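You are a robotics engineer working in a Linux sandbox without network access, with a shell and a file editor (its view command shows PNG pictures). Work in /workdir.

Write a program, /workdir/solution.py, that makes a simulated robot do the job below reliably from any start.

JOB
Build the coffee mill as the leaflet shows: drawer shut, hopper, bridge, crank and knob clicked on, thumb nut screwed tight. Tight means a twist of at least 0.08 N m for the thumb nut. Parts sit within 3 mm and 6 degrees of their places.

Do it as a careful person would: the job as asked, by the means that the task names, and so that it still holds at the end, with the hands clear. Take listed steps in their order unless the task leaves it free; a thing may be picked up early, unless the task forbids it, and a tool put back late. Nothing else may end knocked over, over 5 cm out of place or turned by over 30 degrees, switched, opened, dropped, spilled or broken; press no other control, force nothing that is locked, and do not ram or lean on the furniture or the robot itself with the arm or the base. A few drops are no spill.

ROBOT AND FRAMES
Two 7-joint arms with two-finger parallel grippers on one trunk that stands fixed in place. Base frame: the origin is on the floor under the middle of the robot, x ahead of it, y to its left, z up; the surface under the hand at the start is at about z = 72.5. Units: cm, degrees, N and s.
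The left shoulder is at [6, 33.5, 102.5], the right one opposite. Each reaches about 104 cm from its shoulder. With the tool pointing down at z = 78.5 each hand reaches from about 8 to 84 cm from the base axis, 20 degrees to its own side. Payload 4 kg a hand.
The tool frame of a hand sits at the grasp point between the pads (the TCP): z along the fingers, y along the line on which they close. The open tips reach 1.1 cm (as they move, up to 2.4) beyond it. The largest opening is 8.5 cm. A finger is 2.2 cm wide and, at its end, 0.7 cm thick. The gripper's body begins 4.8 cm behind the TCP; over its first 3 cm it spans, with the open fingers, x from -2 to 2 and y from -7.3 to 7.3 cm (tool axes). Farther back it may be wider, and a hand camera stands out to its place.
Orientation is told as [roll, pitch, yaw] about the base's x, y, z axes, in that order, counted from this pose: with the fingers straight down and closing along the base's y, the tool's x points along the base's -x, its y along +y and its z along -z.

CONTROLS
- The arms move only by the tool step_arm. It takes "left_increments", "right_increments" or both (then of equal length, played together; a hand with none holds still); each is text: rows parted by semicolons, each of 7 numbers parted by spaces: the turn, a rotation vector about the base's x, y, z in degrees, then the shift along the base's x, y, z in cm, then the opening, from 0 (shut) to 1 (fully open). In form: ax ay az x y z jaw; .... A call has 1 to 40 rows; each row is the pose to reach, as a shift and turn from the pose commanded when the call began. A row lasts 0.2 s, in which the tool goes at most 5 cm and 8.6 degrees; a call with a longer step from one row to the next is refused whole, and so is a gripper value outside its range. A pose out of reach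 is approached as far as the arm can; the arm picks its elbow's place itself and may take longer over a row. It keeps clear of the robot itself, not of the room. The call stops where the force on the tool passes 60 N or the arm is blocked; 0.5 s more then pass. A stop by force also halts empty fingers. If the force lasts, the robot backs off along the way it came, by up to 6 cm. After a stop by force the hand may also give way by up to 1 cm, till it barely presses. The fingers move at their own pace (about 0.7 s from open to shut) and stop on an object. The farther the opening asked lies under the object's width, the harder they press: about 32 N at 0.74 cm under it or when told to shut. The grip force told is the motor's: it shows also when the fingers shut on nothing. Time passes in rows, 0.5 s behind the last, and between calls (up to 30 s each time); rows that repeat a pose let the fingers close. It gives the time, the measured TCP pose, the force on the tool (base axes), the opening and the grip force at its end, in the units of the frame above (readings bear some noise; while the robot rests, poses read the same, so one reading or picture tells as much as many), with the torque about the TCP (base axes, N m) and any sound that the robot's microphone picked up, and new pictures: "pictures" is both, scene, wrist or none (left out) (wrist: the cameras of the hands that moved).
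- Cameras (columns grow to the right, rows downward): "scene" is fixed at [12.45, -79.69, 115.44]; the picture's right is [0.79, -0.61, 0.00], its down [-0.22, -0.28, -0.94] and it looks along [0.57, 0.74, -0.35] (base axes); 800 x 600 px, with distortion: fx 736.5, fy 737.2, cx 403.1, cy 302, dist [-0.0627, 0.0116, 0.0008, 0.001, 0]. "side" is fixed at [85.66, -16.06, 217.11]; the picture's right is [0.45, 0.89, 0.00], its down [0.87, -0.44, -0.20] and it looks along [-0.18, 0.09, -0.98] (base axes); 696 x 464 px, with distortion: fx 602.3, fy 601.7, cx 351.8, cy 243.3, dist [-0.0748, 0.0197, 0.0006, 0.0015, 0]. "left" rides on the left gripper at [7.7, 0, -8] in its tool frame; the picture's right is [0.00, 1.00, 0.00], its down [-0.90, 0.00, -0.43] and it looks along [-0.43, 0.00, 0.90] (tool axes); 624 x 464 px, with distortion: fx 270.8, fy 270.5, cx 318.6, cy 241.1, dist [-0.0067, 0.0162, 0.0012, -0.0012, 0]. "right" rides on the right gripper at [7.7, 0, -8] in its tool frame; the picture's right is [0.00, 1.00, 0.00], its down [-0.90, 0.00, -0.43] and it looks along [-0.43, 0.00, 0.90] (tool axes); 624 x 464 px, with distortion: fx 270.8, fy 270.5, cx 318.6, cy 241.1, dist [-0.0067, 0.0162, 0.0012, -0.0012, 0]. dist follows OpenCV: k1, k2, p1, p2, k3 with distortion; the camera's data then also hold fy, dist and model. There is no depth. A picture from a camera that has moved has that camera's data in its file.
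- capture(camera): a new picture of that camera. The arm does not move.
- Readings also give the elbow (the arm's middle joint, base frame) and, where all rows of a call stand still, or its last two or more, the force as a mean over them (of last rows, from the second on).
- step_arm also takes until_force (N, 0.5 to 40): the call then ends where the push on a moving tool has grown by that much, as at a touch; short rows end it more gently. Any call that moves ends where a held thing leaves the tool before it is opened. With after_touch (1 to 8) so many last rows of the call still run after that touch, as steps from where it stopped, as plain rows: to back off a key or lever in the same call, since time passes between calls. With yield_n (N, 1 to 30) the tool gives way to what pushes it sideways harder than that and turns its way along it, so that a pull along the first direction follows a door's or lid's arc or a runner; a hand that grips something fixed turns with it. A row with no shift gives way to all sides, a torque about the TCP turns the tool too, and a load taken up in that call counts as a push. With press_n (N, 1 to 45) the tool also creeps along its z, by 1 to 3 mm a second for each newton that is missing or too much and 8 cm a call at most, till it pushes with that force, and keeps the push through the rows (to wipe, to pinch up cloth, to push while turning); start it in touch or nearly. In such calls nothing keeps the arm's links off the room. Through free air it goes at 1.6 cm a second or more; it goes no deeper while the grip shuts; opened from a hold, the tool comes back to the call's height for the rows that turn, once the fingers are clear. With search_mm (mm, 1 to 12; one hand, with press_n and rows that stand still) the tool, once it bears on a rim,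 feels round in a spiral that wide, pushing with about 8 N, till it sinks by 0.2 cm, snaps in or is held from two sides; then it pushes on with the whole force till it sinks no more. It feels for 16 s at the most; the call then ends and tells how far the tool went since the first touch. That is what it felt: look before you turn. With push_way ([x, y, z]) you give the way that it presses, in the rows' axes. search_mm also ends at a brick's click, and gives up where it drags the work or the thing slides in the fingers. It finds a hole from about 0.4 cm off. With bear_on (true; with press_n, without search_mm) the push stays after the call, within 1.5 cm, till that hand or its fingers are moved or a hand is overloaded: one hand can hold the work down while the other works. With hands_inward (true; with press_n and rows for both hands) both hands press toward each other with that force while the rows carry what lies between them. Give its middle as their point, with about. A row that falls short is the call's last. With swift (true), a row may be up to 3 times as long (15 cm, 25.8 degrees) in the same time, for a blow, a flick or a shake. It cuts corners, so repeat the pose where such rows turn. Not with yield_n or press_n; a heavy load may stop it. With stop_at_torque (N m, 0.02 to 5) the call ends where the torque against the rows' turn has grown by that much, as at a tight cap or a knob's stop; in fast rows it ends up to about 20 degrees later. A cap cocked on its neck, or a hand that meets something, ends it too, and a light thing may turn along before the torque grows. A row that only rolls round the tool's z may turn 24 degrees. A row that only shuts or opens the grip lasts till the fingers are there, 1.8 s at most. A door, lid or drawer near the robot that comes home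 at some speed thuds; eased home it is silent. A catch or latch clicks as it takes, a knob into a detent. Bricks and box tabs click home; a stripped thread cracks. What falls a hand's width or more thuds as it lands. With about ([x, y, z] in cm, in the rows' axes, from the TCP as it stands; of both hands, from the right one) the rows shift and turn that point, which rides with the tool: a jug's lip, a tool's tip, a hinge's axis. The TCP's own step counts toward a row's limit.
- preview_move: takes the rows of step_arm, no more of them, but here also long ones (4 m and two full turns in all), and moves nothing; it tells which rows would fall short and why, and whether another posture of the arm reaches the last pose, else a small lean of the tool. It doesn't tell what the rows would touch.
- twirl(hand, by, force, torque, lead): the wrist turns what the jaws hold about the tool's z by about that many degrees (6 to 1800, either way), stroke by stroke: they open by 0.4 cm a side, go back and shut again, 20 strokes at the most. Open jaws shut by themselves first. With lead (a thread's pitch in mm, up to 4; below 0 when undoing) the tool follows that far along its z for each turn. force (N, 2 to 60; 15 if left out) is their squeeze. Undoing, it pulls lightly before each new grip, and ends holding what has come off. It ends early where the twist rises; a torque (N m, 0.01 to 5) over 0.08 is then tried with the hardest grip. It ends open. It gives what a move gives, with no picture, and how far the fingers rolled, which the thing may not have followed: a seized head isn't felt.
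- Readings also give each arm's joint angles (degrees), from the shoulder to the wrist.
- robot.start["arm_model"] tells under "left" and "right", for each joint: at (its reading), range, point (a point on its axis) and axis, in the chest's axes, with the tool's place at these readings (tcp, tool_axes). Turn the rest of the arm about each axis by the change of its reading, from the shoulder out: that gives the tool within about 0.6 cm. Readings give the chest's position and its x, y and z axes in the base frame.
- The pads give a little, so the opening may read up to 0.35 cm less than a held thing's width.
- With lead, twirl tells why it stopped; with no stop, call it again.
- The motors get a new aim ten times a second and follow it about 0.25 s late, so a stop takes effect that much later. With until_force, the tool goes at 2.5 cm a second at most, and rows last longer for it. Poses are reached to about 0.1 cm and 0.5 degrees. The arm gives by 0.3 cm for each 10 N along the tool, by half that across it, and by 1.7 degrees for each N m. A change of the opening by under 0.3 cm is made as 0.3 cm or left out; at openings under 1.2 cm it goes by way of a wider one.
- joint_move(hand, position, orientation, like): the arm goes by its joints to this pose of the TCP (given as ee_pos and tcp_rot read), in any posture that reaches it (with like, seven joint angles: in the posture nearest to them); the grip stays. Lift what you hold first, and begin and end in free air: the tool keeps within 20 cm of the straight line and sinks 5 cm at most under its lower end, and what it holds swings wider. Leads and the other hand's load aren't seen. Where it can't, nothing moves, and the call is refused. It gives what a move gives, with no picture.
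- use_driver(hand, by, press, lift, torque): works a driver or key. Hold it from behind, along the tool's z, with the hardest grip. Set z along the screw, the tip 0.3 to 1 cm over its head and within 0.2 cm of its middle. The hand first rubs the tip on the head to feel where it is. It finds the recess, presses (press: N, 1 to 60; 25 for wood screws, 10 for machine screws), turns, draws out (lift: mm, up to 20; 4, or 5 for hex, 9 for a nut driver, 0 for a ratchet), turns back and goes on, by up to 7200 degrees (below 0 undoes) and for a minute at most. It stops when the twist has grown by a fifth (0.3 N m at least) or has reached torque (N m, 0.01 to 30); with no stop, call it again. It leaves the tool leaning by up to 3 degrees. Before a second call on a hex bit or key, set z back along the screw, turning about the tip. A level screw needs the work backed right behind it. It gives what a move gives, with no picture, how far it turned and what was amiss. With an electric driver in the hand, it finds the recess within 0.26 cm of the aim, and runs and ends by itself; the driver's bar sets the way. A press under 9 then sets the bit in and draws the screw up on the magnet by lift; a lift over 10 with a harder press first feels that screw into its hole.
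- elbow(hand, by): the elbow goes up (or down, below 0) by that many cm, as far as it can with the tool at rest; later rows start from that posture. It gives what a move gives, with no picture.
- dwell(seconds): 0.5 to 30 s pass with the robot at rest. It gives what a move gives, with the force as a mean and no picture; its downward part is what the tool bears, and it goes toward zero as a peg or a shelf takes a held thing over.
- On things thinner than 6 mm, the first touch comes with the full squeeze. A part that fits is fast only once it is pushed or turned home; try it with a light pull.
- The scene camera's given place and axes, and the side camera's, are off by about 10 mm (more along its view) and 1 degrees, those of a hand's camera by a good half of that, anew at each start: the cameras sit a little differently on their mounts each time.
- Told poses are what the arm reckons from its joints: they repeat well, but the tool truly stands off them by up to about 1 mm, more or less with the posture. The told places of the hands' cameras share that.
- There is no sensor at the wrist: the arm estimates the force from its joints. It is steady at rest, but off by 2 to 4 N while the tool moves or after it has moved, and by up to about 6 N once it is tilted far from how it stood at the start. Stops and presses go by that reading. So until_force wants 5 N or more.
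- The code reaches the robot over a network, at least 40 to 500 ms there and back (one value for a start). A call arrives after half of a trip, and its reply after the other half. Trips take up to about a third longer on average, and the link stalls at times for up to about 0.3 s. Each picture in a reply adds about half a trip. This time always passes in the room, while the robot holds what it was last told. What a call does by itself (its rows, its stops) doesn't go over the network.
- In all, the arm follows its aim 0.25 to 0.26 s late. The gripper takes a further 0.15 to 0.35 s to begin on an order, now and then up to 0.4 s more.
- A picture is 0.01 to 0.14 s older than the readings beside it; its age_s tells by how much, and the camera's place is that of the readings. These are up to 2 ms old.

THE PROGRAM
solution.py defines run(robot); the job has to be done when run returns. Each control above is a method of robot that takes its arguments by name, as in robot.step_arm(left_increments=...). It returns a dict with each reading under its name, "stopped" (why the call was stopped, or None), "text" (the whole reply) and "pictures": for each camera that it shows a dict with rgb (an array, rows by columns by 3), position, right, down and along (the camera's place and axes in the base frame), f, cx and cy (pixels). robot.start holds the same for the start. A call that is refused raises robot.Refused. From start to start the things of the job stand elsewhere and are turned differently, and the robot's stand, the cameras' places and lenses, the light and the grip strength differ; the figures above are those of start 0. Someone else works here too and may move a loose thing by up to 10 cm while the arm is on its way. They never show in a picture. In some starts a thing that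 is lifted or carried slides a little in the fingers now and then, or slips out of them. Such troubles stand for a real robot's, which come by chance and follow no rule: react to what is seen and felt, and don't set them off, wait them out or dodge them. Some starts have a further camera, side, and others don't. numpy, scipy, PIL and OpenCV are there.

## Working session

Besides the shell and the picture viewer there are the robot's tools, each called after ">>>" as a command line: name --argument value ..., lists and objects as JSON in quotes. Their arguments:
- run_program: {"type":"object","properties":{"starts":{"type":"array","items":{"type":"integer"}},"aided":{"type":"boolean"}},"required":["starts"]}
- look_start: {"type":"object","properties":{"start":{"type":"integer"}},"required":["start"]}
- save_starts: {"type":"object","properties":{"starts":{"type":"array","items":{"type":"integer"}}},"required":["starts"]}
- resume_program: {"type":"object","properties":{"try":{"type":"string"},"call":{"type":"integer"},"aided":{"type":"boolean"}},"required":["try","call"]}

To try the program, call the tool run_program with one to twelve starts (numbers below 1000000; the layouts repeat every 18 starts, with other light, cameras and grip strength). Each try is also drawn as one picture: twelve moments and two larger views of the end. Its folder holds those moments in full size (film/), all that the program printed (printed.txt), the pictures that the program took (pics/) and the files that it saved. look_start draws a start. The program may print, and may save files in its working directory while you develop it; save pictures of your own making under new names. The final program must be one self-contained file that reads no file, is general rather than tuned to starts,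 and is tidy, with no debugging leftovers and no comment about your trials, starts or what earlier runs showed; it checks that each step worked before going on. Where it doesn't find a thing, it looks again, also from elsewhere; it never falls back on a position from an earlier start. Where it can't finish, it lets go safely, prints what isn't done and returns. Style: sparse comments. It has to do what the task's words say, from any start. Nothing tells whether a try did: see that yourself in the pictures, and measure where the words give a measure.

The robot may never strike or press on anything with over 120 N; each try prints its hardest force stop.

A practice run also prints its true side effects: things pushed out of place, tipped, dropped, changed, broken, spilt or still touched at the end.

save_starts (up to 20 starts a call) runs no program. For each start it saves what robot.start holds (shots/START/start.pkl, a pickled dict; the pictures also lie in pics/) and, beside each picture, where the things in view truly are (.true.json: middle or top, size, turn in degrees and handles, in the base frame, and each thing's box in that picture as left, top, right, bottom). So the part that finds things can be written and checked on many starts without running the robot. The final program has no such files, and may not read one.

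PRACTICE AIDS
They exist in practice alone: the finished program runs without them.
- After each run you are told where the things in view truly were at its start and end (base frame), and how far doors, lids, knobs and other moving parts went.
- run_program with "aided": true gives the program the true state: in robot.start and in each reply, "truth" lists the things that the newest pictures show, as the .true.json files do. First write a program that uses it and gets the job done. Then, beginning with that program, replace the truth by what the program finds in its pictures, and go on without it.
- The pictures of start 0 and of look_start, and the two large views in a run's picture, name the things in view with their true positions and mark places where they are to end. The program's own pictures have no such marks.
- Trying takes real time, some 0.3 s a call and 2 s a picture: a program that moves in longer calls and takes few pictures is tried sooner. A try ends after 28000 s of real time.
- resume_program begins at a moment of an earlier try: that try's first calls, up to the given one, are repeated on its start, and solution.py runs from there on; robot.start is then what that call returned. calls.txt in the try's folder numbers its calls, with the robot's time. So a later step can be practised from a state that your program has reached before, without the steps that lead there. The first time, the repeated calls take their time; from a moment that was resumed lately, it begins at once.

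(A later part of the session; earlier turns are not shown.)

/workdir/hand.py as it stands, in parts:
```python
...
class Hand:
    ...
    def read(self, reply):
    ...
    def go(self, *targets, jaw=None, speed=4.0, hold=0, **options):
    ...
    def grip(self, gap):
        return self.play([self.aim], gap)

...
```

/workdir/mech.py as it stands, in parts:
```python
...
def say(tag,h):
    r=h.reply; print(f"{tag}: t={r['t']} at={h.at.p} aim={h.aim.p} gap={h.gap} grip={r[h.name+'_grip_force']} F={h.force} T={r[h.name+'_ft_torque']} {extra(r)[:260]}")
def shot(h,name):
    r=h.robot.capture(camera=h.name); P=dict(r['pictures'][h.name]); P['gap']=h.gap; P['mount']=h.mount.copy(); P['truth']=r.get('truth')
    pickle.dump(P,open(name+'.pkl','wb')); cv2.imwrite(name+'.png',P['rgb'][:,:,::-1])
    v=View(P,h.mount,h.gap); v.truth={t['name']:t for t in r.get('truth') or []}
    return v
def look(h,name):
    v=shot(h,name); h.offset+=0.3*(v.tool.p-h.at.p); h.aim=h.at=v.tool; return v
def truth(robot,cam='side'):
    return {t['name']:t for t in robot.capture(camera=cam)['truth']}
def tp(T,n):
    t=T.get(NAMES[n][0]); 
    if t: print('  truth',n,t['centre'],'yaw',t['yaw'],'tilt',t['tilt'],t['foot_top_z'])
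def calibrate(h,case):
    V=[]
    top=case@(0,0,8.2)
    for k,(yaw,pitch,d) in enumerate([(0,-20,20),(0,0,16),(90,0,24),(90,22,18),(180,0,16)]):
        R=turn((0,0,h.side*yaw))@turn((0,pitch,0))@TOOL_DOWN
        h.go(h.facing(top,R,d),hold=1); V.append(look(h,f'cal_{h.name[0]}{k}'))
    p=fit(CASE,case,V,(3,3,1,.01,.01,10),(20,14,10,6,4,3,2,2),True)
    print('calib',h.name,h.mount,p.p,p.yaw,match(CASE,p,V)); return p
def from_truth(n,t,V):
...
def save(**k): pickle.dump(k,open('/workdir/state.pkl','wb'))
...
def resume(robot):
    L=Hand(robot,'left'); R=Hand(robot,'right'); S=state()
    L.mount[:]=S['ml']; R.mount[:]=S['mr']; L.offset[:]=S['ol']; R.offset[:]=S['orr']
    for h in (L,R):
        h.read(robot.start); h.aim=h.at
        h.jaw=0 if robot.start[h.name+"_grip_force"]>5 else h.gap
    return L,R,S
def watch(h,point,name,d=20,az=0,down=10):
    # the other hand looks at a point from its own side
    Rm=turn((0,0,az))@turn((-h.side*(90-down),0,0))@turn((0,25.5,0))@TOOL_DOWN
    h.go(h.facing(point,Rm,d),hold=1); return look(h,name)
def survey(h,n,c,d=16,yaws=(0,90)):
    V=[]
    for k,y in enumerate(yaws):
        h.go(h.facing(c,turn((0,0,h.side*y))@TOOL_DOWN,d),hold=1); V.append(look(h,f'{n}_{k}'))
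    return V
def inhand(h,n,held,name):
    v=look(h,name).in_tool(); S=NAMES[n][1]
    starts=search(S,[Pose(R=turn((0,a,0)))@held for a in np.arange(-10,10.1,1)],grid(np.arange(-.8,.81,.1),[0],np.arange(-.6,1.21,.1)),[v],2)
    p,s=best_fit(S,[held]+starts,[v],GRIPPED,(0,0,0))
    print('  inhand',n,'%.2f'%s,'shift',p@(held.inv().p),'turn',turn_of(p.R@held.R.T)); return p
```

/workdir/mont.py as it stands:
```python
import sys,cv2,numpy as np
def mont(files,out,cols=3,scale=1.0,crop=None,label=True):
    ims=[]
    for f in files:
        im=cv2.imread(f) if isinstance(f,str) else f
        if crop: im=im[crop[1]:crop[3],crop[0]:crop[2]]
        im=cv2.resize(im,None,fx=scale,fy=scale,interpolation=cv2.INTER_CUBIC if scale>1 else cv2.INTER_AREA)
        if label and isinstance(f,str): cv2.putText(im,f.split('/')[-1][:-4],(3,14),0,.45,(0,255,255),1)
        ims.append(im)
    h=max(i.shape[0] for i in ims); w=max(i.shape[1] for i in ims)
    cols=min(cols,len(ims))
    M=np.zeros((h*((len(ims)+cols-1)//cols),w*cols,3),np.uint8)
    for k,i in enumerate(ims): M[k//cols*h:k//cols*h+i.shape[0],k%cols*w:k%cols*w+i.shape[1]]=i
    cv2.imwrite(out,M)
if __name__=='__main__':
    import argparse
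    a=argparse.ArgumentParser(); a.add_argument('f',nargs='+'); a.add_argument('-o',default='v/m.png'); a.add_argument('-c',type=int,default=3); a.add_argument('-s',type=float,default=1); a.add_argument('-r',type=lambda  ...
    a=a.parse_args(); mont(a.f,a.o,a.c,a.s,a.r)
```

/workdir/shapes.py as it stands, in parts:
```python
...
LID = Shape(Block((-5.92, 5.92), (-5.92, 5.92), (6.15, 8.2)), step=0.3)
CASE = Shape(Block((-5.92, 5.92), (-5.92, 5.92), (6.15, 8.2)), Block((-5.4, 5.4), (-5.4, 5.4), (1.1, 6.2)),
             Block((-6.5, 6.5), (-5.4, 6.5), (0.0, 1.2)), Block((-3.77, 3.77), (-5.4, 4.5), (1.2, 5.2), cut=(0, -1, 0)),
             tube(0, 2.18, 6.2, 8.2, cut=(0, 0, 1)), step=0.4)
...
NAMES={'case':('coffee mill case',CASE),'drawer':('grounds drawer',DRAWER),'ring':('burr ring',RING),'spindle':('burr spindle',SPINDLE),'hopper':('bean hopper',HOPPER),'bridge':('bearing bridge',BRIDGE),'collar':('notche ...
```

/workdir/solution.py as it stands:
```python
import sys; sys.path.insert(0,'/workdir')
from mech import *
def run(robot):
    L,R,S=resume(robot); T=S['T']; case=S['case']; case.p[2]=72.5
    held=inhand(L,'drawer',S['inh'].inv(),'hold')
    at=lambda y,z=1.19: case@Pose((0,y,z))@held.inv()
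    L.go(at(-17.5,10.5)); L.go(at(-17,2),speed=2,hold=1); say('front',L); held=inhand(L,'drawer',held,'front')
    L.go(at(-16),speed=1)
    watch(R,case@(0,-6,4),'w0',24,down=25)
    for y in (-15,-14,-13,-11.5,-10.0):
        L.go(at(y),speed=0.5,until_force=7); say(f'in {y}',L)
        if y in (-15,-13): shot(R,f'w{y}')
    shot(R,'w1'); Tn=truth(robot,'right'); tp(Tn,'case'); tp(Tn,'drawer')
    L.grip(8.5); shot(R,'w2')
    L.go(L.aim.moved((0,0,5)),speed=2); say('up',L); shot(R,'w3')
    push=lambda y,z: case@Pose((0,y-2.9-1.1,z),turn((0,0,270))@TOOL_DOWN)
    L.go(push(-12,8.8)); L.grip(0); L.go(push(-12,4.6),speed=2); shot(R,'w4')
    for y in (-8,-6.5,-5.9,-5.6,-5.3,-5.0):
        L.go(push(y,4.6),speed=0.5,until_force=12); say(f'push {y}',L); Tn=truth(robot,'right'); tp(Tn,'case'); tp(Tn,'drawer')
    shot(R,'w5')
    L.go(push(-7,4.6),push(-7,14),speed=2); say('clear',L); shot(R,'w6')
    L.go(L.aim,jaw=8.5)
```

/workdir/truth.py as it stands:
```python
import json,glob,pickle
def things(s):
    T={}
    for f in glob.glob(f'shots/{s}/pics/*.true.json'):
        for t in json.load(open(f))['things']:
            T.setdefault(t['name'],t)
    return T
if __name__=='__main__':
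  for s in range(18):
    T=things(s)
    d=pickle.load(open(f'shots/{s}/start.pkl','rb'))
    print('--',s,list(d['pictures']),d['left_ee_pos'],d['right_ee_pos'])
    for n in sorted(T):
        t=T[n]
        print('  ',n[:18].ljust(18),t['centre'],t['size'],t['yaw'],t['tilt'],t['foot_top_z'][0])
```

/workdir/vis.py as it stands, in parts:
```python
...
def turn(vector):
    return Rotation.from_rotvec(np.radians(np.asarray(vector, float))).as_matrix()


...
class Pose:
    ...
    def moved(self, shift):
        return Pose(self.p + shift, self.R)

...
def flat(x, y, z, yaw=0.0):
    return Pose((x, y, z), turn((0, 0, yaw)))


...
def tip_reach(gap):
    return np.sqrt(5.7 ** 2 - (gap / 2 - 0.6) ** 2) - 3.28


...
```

>>> resume_program --try "009_start27" --call 67 --aided true

```text
start 27: the program ran to its end; ended at 146 s after 40 calls; force stops 0; side effects: none; picture: runs/015_start27/film.png
truly, at the start (base frame, cm): coffee mill case middle [56.7, -8.1, 76.6], turned 13.0 degrees; grounds drawer middle [51.9, 14.8, 75.5], turned -122.0 degrees; burr ring middle [60.3, 29.0, 74.5], turned 34.0 degrees; burr spindle middle [69.7, 8.6, 79.1], turned -103.0 degrees; notched collar middle [61.8, -36.2, 73.7], turned -138.0 degrees; bean hopper middle [70.5, -27.6, 75.3], turned -172.0 degrees; bearing bridge middle [73.7, 18.4, 74.3], turned -146.0 degrees; mill crank middle [70.3, -39.7, 74.4], turned -167.0 degrees; thumb nut middle [41.4, -28.3, 73.4], turned -29.0 degrees; crank knob middle [49.2, -29.3, 74.5], turned -46.0 degrees; cream prep board middle [61.2, 16.2, 73.4], turned -103.0 degrees; green prep board middle [59.7, -31.5, 72.9], turned -77.0 degrees; coffee mill leaflet middle [90.9, 0.0, 85.8], turned -93.0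 degrees
truly, at the end (base frame, cm): coffee mill case middle [58.7, -4.1, 76.6], turned -90.0 degrees; grounds drawer middle [56.0, -4.1, 75.9], turned -90.0 degrees; burr ring middle [60.3, 29.0, 74.5], turned 34.0 degrees; burr spindle middle [69.7, 8.6, 79.1], turned -103.0 degrees; notched collar middle [61.8, -36.2, 73.7], turned -138.0 degrees; bean hopper middle [70.5, -27.6, 75.3], turned -172.0 degrees; bearing bridge middle [73.7, 18.4, 74.3], turned -146.0 degrees; mill crank middle [70.3, -39.7, 74.4], turned -167.0 degrees; thumb nut middle [41.4, -28.3, 73.4], turned -29.0 degrees; crank knob middle [49.2, -29.3, 74.5], turned -46.0 degrees; green prep board middle [59.7, -31.5, 72.9], turned -77.0 degrees; cream prep board middle [61.2, 16.2, 73.4], turned -103.0 degrees; coffee mill leaflet middle [90.9, 0.0, 85.8], turned -93.0 degrees
 t=120.8 at=[44.74 -4.01 76.55] aim=[44.65 -3.92 76.51] gap=7.39 grip=34.7 F=[-0.3 -1.3 -0.8] T=[0.15, -0.1, 0.01] 
in -14: t=122.1 at=[45.72 -3.92 76.51] aim=[45.65 -3.92 76.51] gap=7.39 grip=34.1 F=[-1.5  0.4 -1.1] T=[-0.08, -0.12, 0.19] 
in -13: t=123.1 at=[46.69 -3.92 76.46] aim=[46.65 -3.93 76.51] gap=7.39 grip=34.5 F=[-0.7  0.7 -1.1] T=[-0.32, -0.2, -0.03] 
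in -11.5: t=124.5 at=[48.25 -3.94 76.54] aim=[48.15 -3.93 76.51] gap=7.39 grip=34.8 F=[-1.8  1.3 -0.6] T=[-0.22, -0.19, 0.02] 
in -10.0: t=125.7 at=[49.69 -3.91 76.52] aim=[49.65 -3.93 76.51] gap=7.39 grip=35.1 F=[-0.9 -0.3 -1.2] T=[-0.01, -0.04, 0.05] 
  truth case [58.3, -4.1, 76.6] yaw -90.0 tilt 0 [72.5, 80.7]
  truth drawer [51.2, -4.0, 76.0] yaw -90.0 tilt 0 [73.8, 78.3]
up: t=128.7 at=[49.68 -3.92 81.53] aim=[49.65 -3.93 81.51] gap=8.48 grip=0.0 F=[-0.2 -0.3 -0.3] T=[0.12, -0.11, -0.12] 
push -8: t=136.1 at=[46.12 -3.95 77.13] aim=[46.04 -3.93 77.1 ] gap=0.0 grip=26.5 F=[-1.4  0.5 -0.9] T=[-0.1, -0.11, 0.05] 
  truth case [58.3, -4.1, 76.6] yaw -90.0 tilt 0 [72.5, 80.7]
  truth drawer [53.3, -4.1, 75.9] yaw -90.0 tilt 0 [73.7, 78.1]
push -6.5: t=137.4 at=[47.64 -3.94 77.08] aim=[47.54 -3.94 77.1 ] gap=0.0 grip=28.2 F=[-0.5  0.6  1.2] T=[-0.26, 0.01, 0.04] 
  truth case [58.3, -4.1, 76.6] yaw -90.0 tilt 0 [72.5, 80.7]
  truth drawer [54.8, -4.1, 75.9] yaw -90.0 tilt 0 [73.7, 78.1]
push -5.9: t=138.7 at=[48.21 -3.96 77.14] aim=[48.14 -3.94 77.1 ] gap=0.0 grip=27.7 F=[-1.2  0.8  1.2] T=[-0.27, -0.07, 0.18] 
  truth case [58.3, -4.1, 76.6] yaw -90.0 tilt 0 [72.5, 80.7]
  truth drawer [55.4, -4.1, 75.9] yaw -90.0 tilt 0 [73.7, 78.1]
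push -5.6: t=139.7 at=[48.44 -3.94 77.15] aim=[48.44 -3.94 77.1 ] gap=0.0 grip=24.6 F=[-2.5 -0.5  1. ] T=[-0.2, -0.1, 0.23] 
  truth case [58.3, -4.1, 76.6] yaw -90.0 tilt 0 [72.5, 80.7]
  truth drawer [55.6, -4.1, 75.9] yaw -90.0 tilt 0 [73.7, 78.1]
push -5.3: t=140.7 at=[48.62 -4.02 77.14] aim=[48.74 -3.94 77.1 ] gap=0.0 grip=24.8 F=[-5.2  0.6  0.6] T=[-0.28, 0.01, 0.05] 
  truth case [58.5, -4.1, 76.6] yaw -90.0 tilt 0 [72.5, 80.7]
  truth drawer [55.8, -4.1, 75.9] yaw -90.0 tilt 0 [73.7, 78.1]
push -5.0: t=141.7 at=[48.84 -4.04 77.15] aim=[49.04 -3.94 77.1 ] gap=0.0 grip=24.4 F=[-6.   0.8  1.8] T=[-0.28, -0.26, 0.16] 
  truth case [58.7, -4.1, 76.6] yaw -90.0 tilt 0 [72.5, 80.7]
  truth drawer [56.0, -4.1, 75.9] yaw -90.0 tilt 0 [73.7, 78.1]
clear: t=143.8 at=[47.12 -3.92 86.52] aim=[47.04 -3.94 86.5 ] gap=0.0 grip=28.3 F=[-0.9  0.4 -1.6] T=[-0.07, -0.21, 0.03]
```

```bash
cd /workdir; ls runs/003_start4/pics runs/002_start4/pics runs/004_start7/pics | head -80; tail -5 runs/015_start27/calls.txt | cut -c1-200; cat runs/009_start27/solution.py
```

```text
runs/002_start4/pics:
000_left.json
000_left.png
000_right.json
000_right.png
000_scene.json
000_scene.png
000_side.json
000_side.png

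runs/003_start4/pics:
000_left.json
000_left.png
000_right.json
000_right.png
000_scene.json
000_scene.png
000_side.json
000_side.png
003_right.json
003_right.png
006_right.json
006_right.png
008_right.json
008_right.png
011_right.json
011_right.png
013_right.json
013_right.png
015_right.json
015_right.png

runs/004_start7/pics:
000_left.json
000_left.png
000_right.json
000_right.png
000_scene.json
000_scene.png
000_side.json
000_side.png
006_right.json
006_right.png
011_right.json
011_right.png
016_right.json
016_right.png
020_right.json
020_right.png
025_right.json
025_right.png
030_right.json
030_right.png
035_right.json
035_right.png
040_right.json
040_right.png
045_right.json
045_right.png
050_right.json
050_right.png
055_right.json
055_right.png
060_right.json
060_right.png
064_right.json
064_right.png
071_left.json
071_left.png
076_left.json
076_left.png
081_left.json
081_left.png
086_left.json
086_left.png
091_left.json
091_left.png
095_left.json
095_left.png
100_left.json
103 141.8 s capture
104 141.9 s capture
105 143.8 s step_arm
106 143.9 s capture
107 145.7 s step_arm
import sys; sys.path.insert(0,'/workdir')
from mech import *
def run(robot):
    L,R,S=resume(robot); T=S['T']
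    R.go(tool_pose((50,-35,105),-60))
    V=survey(L,'case',(58,-4,80.7),17,(0,90)); case=fit(CASE,flat(58,-4,72.5,-90),V,LEVEL); print(case.p,case.yaw)
    V=survey(L,'drawer',T['grounds drawer']['centre'],19,(0,90,170))
    d=from_truth('drawer',T['grounds drawer'],V)
    L.go(tool_pose((48,12,100),0),hold=1); vl=look(L,'tool0')
    watch(R,(45,12,106),'hand0',26)
    L.go(tool_pose((48,12,100),90),hold=1); vl=look(L,'tool1'); shot(R,'hand1')
    L.grip(0); shot(R,'hand2')
    L.grip(8.5)
    inh=Pose((0,1.6,2.7),turn((0,0,270))@TOOL_DOWN)
    g=d@inh
    L.go(g.moved((0,0,8))); L.go(g,speed=1.5,until_force=8); say('down',L)
    L.grip(0); say('grip',L); v=look(L,'hold0')
    L.go(L.aim.moved((0,0,10)),speed=2,hold=1); say('lift',L); v=look(L,'hold1')
    p=fit(DRAWER,v.tool@inh.inv(),[v],(.3,.3,.3,2,2,2)); print('inhand',(p.inv()@v.tool).p,turn_of((p.inv()@v.tool).R@inh.R.T),match(DRAWER,p,[v]))
    watch(R,p@(0,4,2),'dside',20,down=15)
    R.go(tool_pose((50,-35,105),-60))
    S.update(case=case,inh=inh); save(**S)
```

View /workdir/runs/015_start27/film.png

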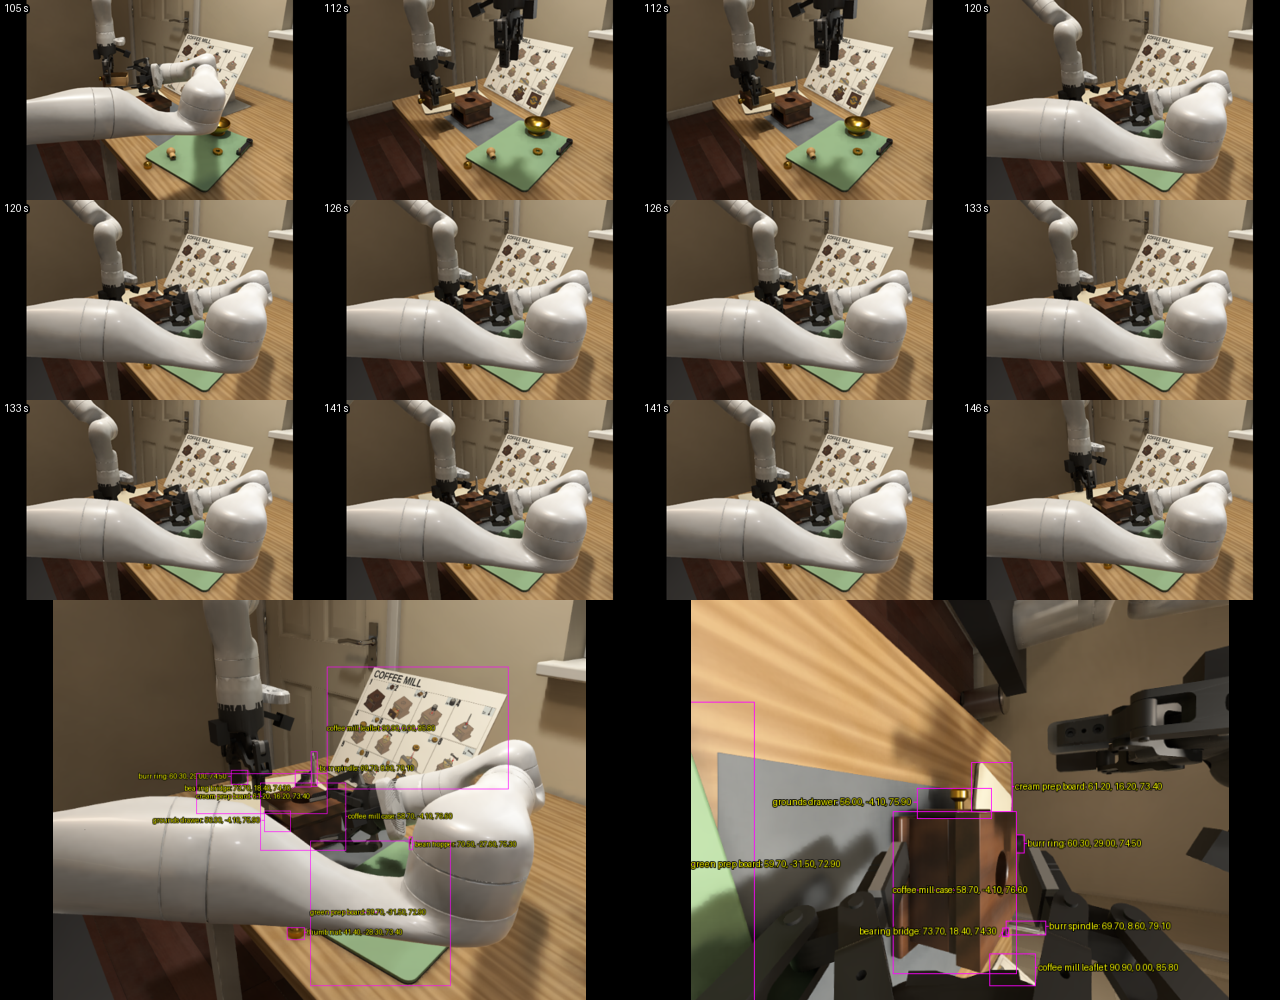

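```bash
cd /workdir; python3 mont.py runs/003_start4/pics/0{03,06,08,11,13,15}_right.png -c 3 -s 0.9
```

```text
(no output)
```

View /workdir/v/m.png

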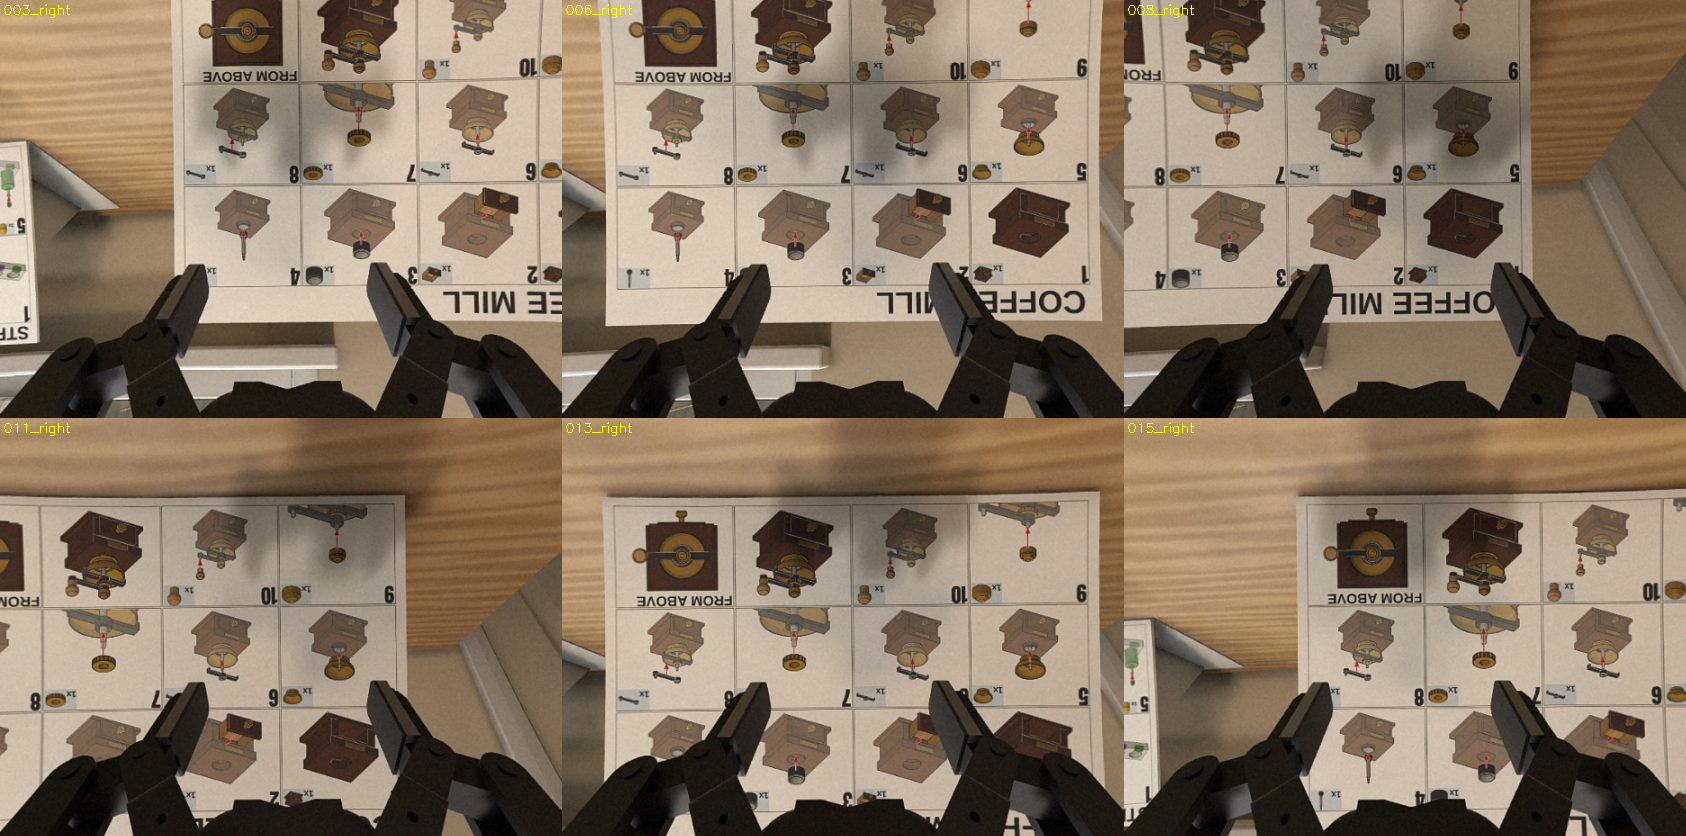

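```bash
cd /workdir; python3 - <<'E'
import re
s=open('mech.py').read()
s=s.replace("p=fit(CASE,case,V,(3,3,1,.01,.01,10),(20,14,10,6,4,3,2,2),True)","p=fit(LID,case,V,(3,3,1,.01,.01,10),(20,14,10,6,4,3,2,2,1.5,1.5),True)")
s+='''
def grasp_pose(z,gap,yaw=0,x=0):
    # tool pose in the part's frame with the finger tips at height z
    return Pose((x,0,z+tip_reach(gap)),turn((0,0,yaw))@TOOL_DOWN)
def upright(p): return flat(*p.p,0)
'''
open('mech.py','w').write(s)
E
cat > solution.py <<'E'
import sys; sys.path.insert(0,'/workdir')
from mech import *
def run(robot):
    L,R,S=resume(robot); T=S['T']
    R.go(R.aim.moved((0,-5,15)))
    L.go(L.aim.moved((0,0,10)))
    V=survey(L,'case',(58.4,-4,80.7),17,(180,90,0)); case=fit(CASE,flat(58.4,-4,72.5,-90),V,LEVEL); print('case',case.p,case.yaw)
    S['case']=case
    V=survey(L,'ring',T['burr ring']['centre'],17,(0,90))
    d=upright(from_truth('ring',T['burr ring'],V))
    inh=grasp_pose(1.9,4.04)
    g=d@inh
    L.go(g.moved((0,0,6)),jaw=6); L.go(g,speed=1.5,until_force=8); say('down',L)
    L.grip(0); say('grip',L)
    L.go(L.aim.moved((0,0,14)),speed=3); say('lift',L)
    L.go(flat(*case@(0,0,14))@inh,hold=1)
    held=inhand(L,'ring',inh.inv(),'ring_hold')
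    watch(R,case@(0,0,15),'ring_side',18,down=0)
    watch(R,case@(0,0,9),'ring_w0',20,down=20)
    at=lambda z: flat(*case@(0,0,z))@held.inv()
    for z in (8.6,8.2,7.8,7,6.6):
        L.go(at(z),speed=1 if z>8.5 else .5,until_force=7); say(f'z {z}',L)
    shot(R,'ring_w1')
    L.grip(6); L.go(L.aim.moved((0,0,6))); say('released',L); shot(R,'ring_w2'); Tn=truth(robot,'right'); tp(Tn,'case'); tp(Tn,'ring')
    L.go(L.aim.moved((0,0,10)),jaw=8.5)
    V=survey(L,'ringin',case@(0,0,9),15,(0,))
    V=survey(L,'spindle',T['burr spindle']['centre'],22,(0,90,45))
    d=upright(from_truth('spindle',T['burr spindle'],V))
    inh=grasp_pose(7.0,1.0)
    g=d@inh
    L.go(g.moved((0,0,8)),jaw=4); L.go(g,speed=1.5,until_force=8); say('down',L)
    L.grip(0); say('grip',L); look(L,'spindle_grip')
    L.go(L.aim.moved((0,0,3)),speed=1); say('lift',L)
    L.go(L.aim.moved((0,0,12)),speed=3); say('lift',L)
    L.go(flat(*case@(0,0,13))@inh,hold=1)
    held=inhand(L,'spindle',inh.inv(),'spindle_hold')
    watch(R,case@(0,0,17),'spindle_side',16,down=0)
    watch(R,case@(0,0,11),'spindle_w0',20,down=20)
    S['held']=held; S['ol']=L.offset; S['orr']=R.offset; save(**S)
    for z in (9.5,8.5,7.5,7,6.5,6,5.7,5.4,5.1,4.8):
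        r=L.go(at(z),speed=1 if z>9 else .5,until_force=7); say(f'z {z}',L)
        if r['stopped']: break
    shot(R,'spindle_w1')
    L.grip(3); L.go(L.aim.moved((0,0,8))); say('released',L); shot(R,'spindle_w2'); Tn=truth(robot,'right'); tp(Tn,'case'); tp(Tn,'ring'); tp(Tn,'spindle')
    L.go(L.aim.moved((0,0,5)),jaw=8.5)
E
```

```text
(no output)
```

>>> resume_program --try "015_start27" --call 107 --aided true

```text
start 27: the program ran to its end; ended at 237 s after 69 calls; force stops 0; side effects: none; picture: runs/016_start27/film.png
truly, at the start (base frame, cm): coffee mill case middle [56.7, -8.1, 76.6], turned 13.0 degrees; grounds drawer middle [51.9, 14.8, 75.5], turned -122.0 degrees; burr ring middle [60.3, 29.0, 74.5], turned 34.0 degrees; burr spindle middle [69.7, 8.6, 79.1], turned -103.0 degrees; notched collar middle [61.8, -36.2, 73.7], turned -138.0 degrees; bean hopper middle [70.5, -27.6, 75.3], turned -172.0 degrees; bearing bridge middle [73.7, 18.4, 74.3], turned -146.0 degrees; mill crank middle [70.3, -39.7, 74.4], turned -167.0 degrees; thumb nut middle [41.4, -28.3, 73.4], turned -29.0 degrees; crank knob middle [49.2, -29.3, 74.5], turned -46.0 degrees; cream prep board middle [61.2, 16.2, 73.4], turned -103.0 degrees; green prep board middle [59.7, -31.5, 72.9], turned -77.0 degrees; coffee mill leaflet middle [90.9, 0.0, 85.8], turned -93.0 degrees
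truly, at the end (base frame, cm): coffee mill case middle [58.7, -4.2, 76.6], turned -92.0 degrees; grounds drawer middle [49.8, 12.6, 75.5], turned -92.0 degrees; burr ring middle [58.3, -1.4, 82.2], turned 54.0 degrees; burr spindle middle [73.7, 13.7, 74.2], turned -29.0 degrees; notched collar middle [61.8, -36.2, 73.7], turned -138.0 degrees; bean hopper middle [70.5, -27.6, 75.3], turned -172.0 degrees; bearing bridge middle [73.7, 18.4, 74.3], turned -146.0 degrees; mill crank middle [70.3, -39.7, 74.4], turned -167.0 degrees; thumb nut middle [41.4, -28.3, 73.4], turned -29.0 degrees; crank knob middle [49.2, -29.3, 74.5], turned -46.0 degrees; green prep board middle [59.7, -31.5, 72.9], turned -77.0 degrees; coffee mill leaflet middle [90.9, 0.0, 85.8], turned -93.0 degrees; cream prep board middle [61.2, 16.2, 73.4], turned -103.0 degrees
eased: t=194.4 at=[58.3  -4.08 90.69] aim=[58.3 -4.1 90.7] gap=5.99 grip=0.0 F=[-1.5 -0.3 -0.9] T=[-0.13, -0.22, 0.16] 
  truth case [58.7, -4.2, 76.6] yaw -92.0 tilt 0 [72.5, 80.7]
  truth ring [58.3, -1.4, 82.2] yaw 54.0 tilt 0 [80.7, 83.7]
  fit spindle 0.59 [69.71  8.65 73.69] tilt 0.0 yaw -103.0
down: t=211.3 at=[69.67  8.63 83.16] aim=[69.71  8.65 83.11] gap=3.95 grip=0.0 F=[-0.2  0.6  0.5] T=[-0.08, -0.11, 0.14] 
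grip: t=212.7 at=[69.66  8.63 83.13] aim=[69.71  8.65 83.11] gap=1.01 grip=35.0 F=[-0.3  0.8  0.5] T=[-0.07, -0.15, 0.19] 
lift: t=214.1 at=[69.72  8.62 86.13] aim=[69.66  8.64 86.11] gap=1.01 grip=34.5 F=[-0.4  0.5 -2.7] T=[-0.19, -0.09, 0.09] 
lift: t=215.7 at=[69.64  8.59 98.04] aim=[69.64  8.59 98.04] gap=0.0 grip=28.2 F=[-0.9  1.9  0.2] T=[-0.34, -0.14, 0.07] stopped in row 4 (left hand): the held thing left the tool; the commanded pose is now the measured one
  inhand spindle 0.23 shift [ 0.76 -0.   -0.52] turn [ 0.06 11.47 -0.01]
z 9.5: t=223.6 at=[59.38 -4.08 91.05] aim=[59.29 -4.08 91.04] gap=0.0 grip=28.4 F=[-1.1  0.9 -0.4] T=[-0.2, -0.12, 0.11] 
z 8.5: t=224.6 at=[59.36 -4.05 89.98] aim=[59.29 -4.08 90.04] gap=0.0 grip=28.1 F=[-1.2 -0.1  0.3] T=[0.02, -0.12, 0.19] 
z 7.5: t=225.6 at=[59.38 -4.09 89.04] aim=[59.29 -4.08 89.04] gap=0.0 grip=28.2 F=[-0.7  0.5  0. ] T=[-0.09, -0.18, 0.22] 
z 7: t=226.7 at=[59.38 -4.1  88.54] aim=[59.29 -4.08 88.54] gap=0.0 grip=28.0 F=[-0.8  0.1  0. ] T=[-0.12, -0.12, 0.2] 
z 6.5: t=227.5 at=[59.29 -4.05 88.02] aim=[59.29 -4.08 88.04] gap=0.0 grip=28.3 F=[-1.   0.5  0.9] T=[-0.12, -0.14, 0.11] 
z 6: t=228.5 at=[59.35 -4.12 87.53] aim=[59.29 -4.08 87.54] gap=0.0 grip=28.6 F=[-0.8  0.4 -0.3] T=[0.01, -0.07, -0.02] 
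z 5.7: t=229.3 at=[59.36 -4.14 87.2 ] aim=[59.29 -4.08 87.24] gap=0.0 grip=28.0 F=[-2.2 -0.4  0.2] T=[-0.01, -0.38, 0.2] 
z 5.4: t=230.3 at=[59.32 -4.07 86.93] aim=[59.29 -4.08 86.94] gap=0.0 grip=28.0 F=[-0.8  0.8 -0.3] T=[-0.12, -0.04, 0.18] 
z 5.1: t=231.1 at=[59.33 -4.06 86.61] aim=[59.29 -4.08 86.64] gap=0.0 grip=27.9 F=[-0.9  0.2  0.3] T=[-0.15, -0.05, 0.19] 
z 4.8: t=232.0 at=[59.32 -4.08 86.29] aim=[59.29 -4.08 86.34] gap=0.0 grip=28.4 F=[-0.5  0.5 -1.1] T=[-0.28, -0.02, 0.1] 
released: t=235.0 at=[59.33 -4.13 94.32] aim=[59.29 -4.08 94.34] gap=3.0 grip=0.1 F=[ 0.2  1.1 -1.4] T=[-0.2, 0.02, 0.11] 
  truth case [58.7, -4.2, 76.6] yaw -92.0 tilt 0 [72.5, 80.7]
  truth ring [58.3, -1.4, 82.2] yaw 54.0 tilt 0 [80.7, 83.7]
  truth spindle [73.7, 13.7, 74.2] yaw -29.0 tilt 96 [71.7, 76.6]
```

```bash
cd /workdir; head -30 runs/016_start27/printed.txt | cut -c1-200; cd runs/016_start27; python3 ../../mont.py case_0.png case_1.png ring_0.png ring_hold.png ring_side.png ring_w0.png ring_w1.png ring_w2.png spindle_grip.png -o ../../v/m.png -s 0.8
```

```text
case [58.45 -4.08 72.48] -92.07433788861586
  fit ring 0.48 [60.1  28.67 72.97] tilt 15.3 yaw 34.5
down: t=171.5 at=[60.09 28.59 77.05] aim=[60.1  28.67 77.11] gap=6.05 grip=0.0 F=[-1.7  0.2 -0.3] T=[-0.05, -0.44, 0.15] 
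grip: t=173.6 at=[60.13 28.69 77.17] aim=[60.1  28.67 77.11] gap=1.09 grip=34.8 F=[-0.4  1.3 -0.6] T=[0.14, -0.11, -0.03] 
lift: t=175.2 at=[60.08 28.71 91.1 ] aim=[60.1  28.67 91.11] gap=1.09 grip=34.5 F=[-0.5  1.9 -2.6] T=[-0.39, -0.09, 0.04] 
  inhand ring 0.23 shift [-0.2  -0.02  0.01] turn [ 0.06 -2.4   0.01]
z 8.6: t=187.4 at=[58.25 -4.06 85.17] aim=[58.25 -4.06 85.24] gap=1.09 grip=35.1 F=[-1.6 -0.5 -1.8] T=[0.06, -0.25, 0.22] 
z 8.2: t=188.2 at=[58.27 -4.1  84.99] aim=[58.25 -4.06 84.84] gap=1.04 grip=34.4 F=[-1.7 -1.5  0.9] T=[0.18, -0.21, 0.35] 
z 7.8: t=189.1 at=[58.3  -4.14 84.8 ] aim=[58.25 -4.06 84.44] gap=1.04 grip=34.4 F=[-3.2 -0.4  4.2] T=[0.11, -0.37, 0.28] 
z 7: t=190.3 at=[58.34 -4.04 84.69] aim=[58.34 -4.04 84.69] gap=1.04 grip=35.1 F=[ 0.   0.8 -0.8] T=[-0.13, -0.08, 0.22] stopped in row 2 (left hand): the force on the tool changed by as much as was a
z 6.6: t=191.5 at=[58.3 -4.1 84.7] aim=[58.3 -4.1 84.7] gap=1.04 grip=34.5 F=[-2.1  0.2 -0.2] T=[-0.12, -0.1, 0.14] stopped in row 3 (left hand): the force on the tool changed by as much as was asked;
released: t=194.4 at=[58.3  -4.08 90.69] aim=[58.3 -4.1 90.7] gap=5.99 grip=0.0 F=[-1.5 -0.3 -0.9] T=[-0.13, -0.22, 0.16] 
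  truth case [58.7, -4.2, 76.6] yaw -92.0 tilt 0 [72.5, 80.7]
  truth ring [58.3, -1.4, 82.2] yaw 54.0 tilt 0 [80.7, 83.7]
  fit spindle 0.59 [69.71  8.65 73.69] tilt 0.0 yaw -103.0
down: t=211.3 at=[69.67  8.63 83.16] aim=[69.71  8.65 83.11] gap=3.95 grip=0.0 F=[-0.2  0.6  0.5] T=[-0.08, -0.11, 0.14] 
grip: t=212.7 at=[69.66  8.63 83.13] aim=[69.71  8.65 83.11] gap=1.01 grip=35.0 F=[-0.3  0.8  0.5] T=[-0.07, -0.15, 0.19] 
lift: t=214.1 at=[69.72  8.62 86.13] aim=[69.66  8.64 86.11] gap=1.01 grip=34.5 F=[-0.4  0.5 -2.7] T=[-0.19, -0.09, 0.09] 
lift: t=215.7 at=[69.64  8.59 98.04] aim=[69.64  8.59 98.04] gap=0.0 grip=28.2 F=[-0.9  1.9  0.2] T=[-0.34, -0.14, 0.07] stopped in row 4 (left hand): the held thing left the tool; the commanded pose 
  inhand spindle 0.23 shift [ 0.76 -0.   -0.52] turn [ 0.06 11.47 -0.01]
z 9.5: t=223.6 at=[59.38 -4.08 91.05] aim=[59.29 -4.08 91.04] gap=0.0 grip=28.4 F=[-1.1  0.9 -0.4] T=[-0.2, -0.12, 0.11] 
z 8.5: t=224.6 at=[59.36 -4.05 89.98] aim=[59.29 -4.08 90.04] gap=0.0 grip=28.1 F=[-1.2 -0.1  0.3] T=[0.02, -0.12, 0.19] 
z 7.5: t=225.6 at=[59.38 -4.09 89.04] aim=[59.29 -4.08 89.04] gap=0.0 grip=28.2 F=[-0.7  0.5  0. ] T=[-0.09, -0.18, 0.22] 
z 7: t=226.7 at=[59.38 -4.1  88.54] aim=[59.29 -4.08 88.54] gap=0.0 grip=28.0 F=[-0.8  0.1  0. ] T=[-0.12, -0.12, 0.2] 
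z 6.5: t=227.5 at=[59.29 -4.05 88.02] aim=[59.29 -4.08 88.04] gap=0.0 grip=28.3 F=[-1.   0.5  0.9] T=[-0.12, -0.14, 0.11] 
z 6: t=228.5 at=[59.35 -4.12 87.53] aim=[59.29 -4.08 87.54] gap=0.0 grip=28.6 F=[-0.8  0.4 -0.3] T=[0.01, -0.07, -0.02] 
z 5.7: t=229.3 at=[59.36 -4.14 87.2 ] aim=[59.29 -4.08 87.24] gap=0.0 grip=28.0 F=[-2.2 -0.4  0.2] T=[-0.01, -0.38, 0.2] 
z 5.4: t=230.3 at=[59.32 -4.07 86.93] aim=[59.29 -4.08 86.94] gap=0.0 grip=28.0 F=[-0.8  0.8 -0.3] T=[-0.12, -0.04, 0.18] 
z 5.1: t=231.1 at=[59.33 -4.06 86.61] aim=[59.29 -4.08 86.64] gap=0.0 grip=27.9 F=[-0.9  0.2  0.3] T=[-0.15, -0.05, 0.19] 
z 4.8: t=232.0 at=[59.32 -4.08 86.29] aim=[59.29 -4.08 86.34] gap=0.0 grip=28.4 F=[-0.5  0.5 -1.1] T=[-0.28, -0.02, 0.1] 
```

View /workdir/v/m.png

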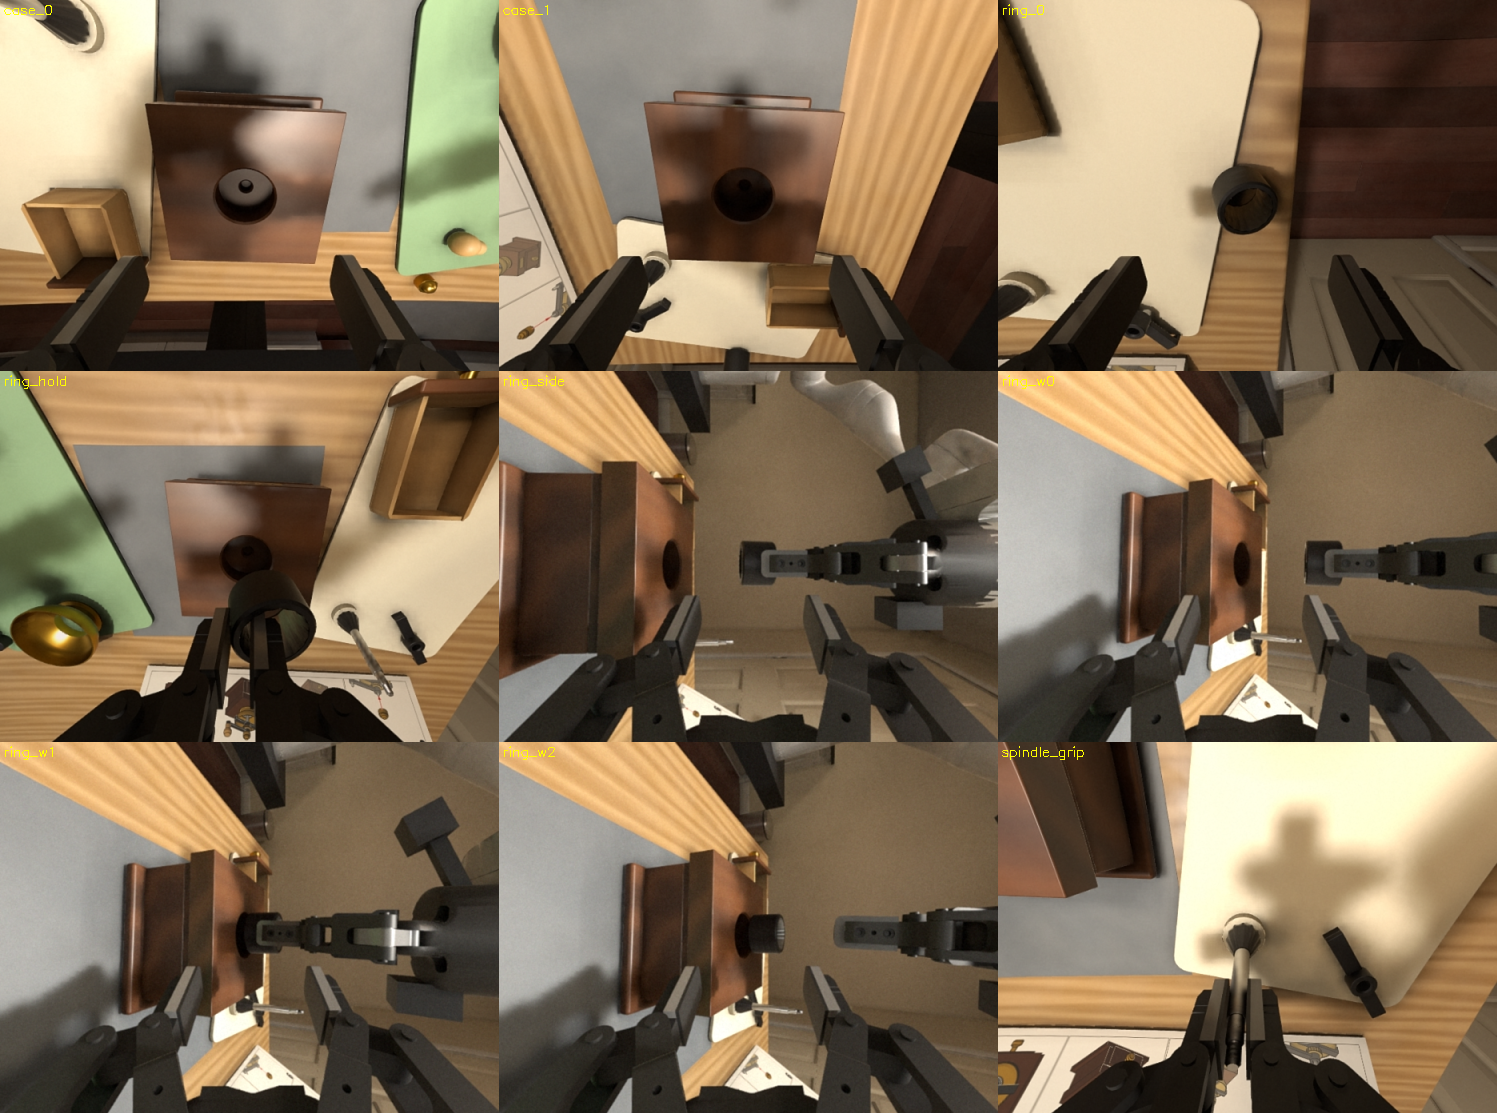

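```bash
cd /workdir; python3 - <<'E'
from truth import things
from shapes import NAMES
for s in range(18):
    T=things(s)
    o=[]
    for k,(n,_) in NAMES.items():
        t=T.get(n)
        o.append(f"{k[:3]}({t['centre'][0]:.0f},{t['centre'][1]:.0f}{'' if not t['tilt'] else ' T%d'%t['tilt']}{' y%d'%t['yaw'] if k=='case' else ''})" if t else k[:3]+'(?)')
    print(s,' '.join(o))
E
cat runs/008_start27/solution.py; grep -n "left the tool" runs/016_start27/calls.txt | head; sed -n 60,80p runs/016_start27/calls.txt
```

```text
0 cas(58,-6 y171) dra(54,24) rin(70,35 T16) spi(73,17) hop(75,-22) bri(73,26) col(78,-42) cra(51,-31) nut(52,-40 T23) kno(80,-35 T78)
1 cas(58,-5 y82) dra(61,18) rin(52,32) spi(74,19) hop(77,-20 T13) bri(74,28) col(72,-34) cra(61,-24) nut(65,-38) kno(75,-46 T78)
2 cas(66,9 y107) dra(54,27) rin(57,42) spi(72,26) hop(75,-12) bri(66,39 T4) col(55,-19) cra(48,-11 T6) nut(59,-31) kno(71,-27 T78)
3 cas(53,-11 y-176) dra(54,7) rin(68,13) spi(64,5) hop(50,-45) bri(72,26) col(68,-38) cra(72,-29) nut(44,-36) kno(61,-24 T99)
4 cas(56,-9 y-97) dra(38,6 T7) rin(43,23) spi(63,10) hop(43,-46 T14) bri(60,24 T5) col(54,-27) cra(62,-42 T6) nut(40,-25) kno(33,-21 T78)
5 cas(57,5 y89) dra(40,30) rin(56,32) spi(64,28) hop(60,-10 T15) bri(63,20) col(54,-29) cra(43,-9 T6) nut(64,-32) kno(41,-29 T78)
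6 cas(65,0 y-21) dra(54,21) rin(67,16 T21) spi(72,23) hop(78,-22 T11) bri(68,35) col(59,-20) cra(58,-33) nut(46,-36) kno(48,-26 T78)
7 cas(70,-4 y-105) dra(50,15 T6) rin(60,30) spi(73,22) hop(78,-19 T11) bri(64,18 T5) col(56,-38) cra(71,-31) nut(52,-20) kno(62,-31 T78)
8 cas(54,-3 y-168) dra(48,18) rin(68,29) spi(63,18) hop(41,-18 T14) bri(51,32) col(46,-40) cra(40,-29) nut(73,-25) kno(63,-20 T100)
9 cas(57,-8 y13) dra(52,15) rin(60,29 T17) spi(70,9) hop(70,-28) bri(74,18) col(62,-36) cra(70,-40) nut(41,-28) kno(49,-29 T78)
10 cas(54,-11 y120) dra(67,23 T7) rin(37,22) spi(61,11) hop(63,-44) bri(50,22) col(44,-26) cra(58,-24) nut(69,-26 T25) kno(39,-39 T78)
11 cas(63,-3 y44) dra(44,18) rin(48,34) spi(69,19) hop(65,-21) bri(59,27) col(42,-35) cra(72,-35 T6) nut(49,-21) kno(48,-29 T78)
12 cas(61,13 y88) dra(44,31) rin(47,43) spi(59,30) hop(64,-5) bri(63,44 T5) col(48,-28) cra(53,-12) nut(55,-22) kno(44,-11 T78)
13 cas(54,0 y22) dra(47,20) rin(56,37) spi(57,23) hop(60,-16) bri(48,36 T5) col(63,-33 T20) cra(38,-36 T6) nut(38,-14) kno(57,-36 T78)
14 cas(62,3 y-165) dra(40,15) rin(49,28) spi(61,20) hop(65,-28) bri(67,25 T5) col(50,-36) cra(37,-13) nut(39,-37 T24) kno(44,-26 T78)
15 cas(74,16 y-179) dra(56,25 T8) rin(74,40) spi(72,32) hop(78,-11 T14) bri(50,50 T5) col(75,-24) cra(62,-16) nut(50,-11) kno(57,-22 T78)
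16 cas(58,10 y160) dra(36,22) rin(37,42) spi(57,27) hop(62,-8 T12) bri(46,36) col(46,-28) cra(64,-21 T6) nut(33,-10 T33) kno(36,-18 T78)
17 cas(53,3 y-130) dra(35,24) rin(32,36 T18) spi(58,25) hop(56,-32 T14) bri(63,20 T5) col(44,-9 T30) cra(40,-23) nut(58,-15) kno(41,-33 T121)
import sys; sys.path.insert(0,'/workdir')
from mech import *
def run(robot):
    L=Hand(robot,'left'); R=Hand(robot,'right')
    T={t['name']:t for t in robot.start['truth']}
    t=T['coffee mill case']; case=flat(*t['centre'][:2],72.5,t['yaw'])
    R.go(tool_pose((40,-40,105),-60))
    cl=calibrate(L,case)
    L.go(tool_pose((45,30,105),90))
    cr=calibrate(R,case)
    save(T=T,ml=L.mount,mr=R.mount,cl=cl,cr=cr,ol=L.offset,orr=R.offset)
    g=cr@Pose((4.05,0,8.2-1.7+tip_reach(4.3)),turn((0,0,-90))@TOOL_DOWN)
    R.go(g.moved((0,0,5)),jaw=6.2); say('above',R)
    R.go(g,speed=1.5,until_force=8); say('down',R)
    R.grip(0); say('grip',R)
    look(R,'hold0')
    robot.dwell(seconds=0.5)
    R.go(R.aim.moved((0,0,2)),speed=0.5,hold=2); say('lift',R)
    tp(truth(robot),'case'); shot(R,'hold1'); robot.capture(camera='scene')
    held=cr.inv()@g
    goal=flat(58,-4,72.5,-90)@held
    R.go(goal.moved((0,0,2)),speed=2,hold=1); say('moved',R)
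    tp(truth(robot),'case'); robot.capture(camera='scene')
    R.go(goal,speed=0.5); say('down',R)
    R.grip(6.2); R.go(R.aim.moved((0,0,6)))
    tp(truth(robot),'case')
60 99.0 s step_arm
61 100.7 s step_arm
62 100.9 s capture
63 102.8 s step_arm
64 102.9 s capture
65 105.0 s step_arm
66 105.1 s capture
67 109.4 s step_arm
68 109.5 s capture
69 112.0 s step_arm
70 113.8 s step_arm
71 113.9 s capture
72 115.8 s step_arm
73 120.0 s step_arm
74 120.1 s capture
75 121.2 s step_arm
76 121.4 s capture
77 122.5 s step_arm
78 123.5 s step_arm
79 123.6 s capture
80 125.1 s step_arm
```

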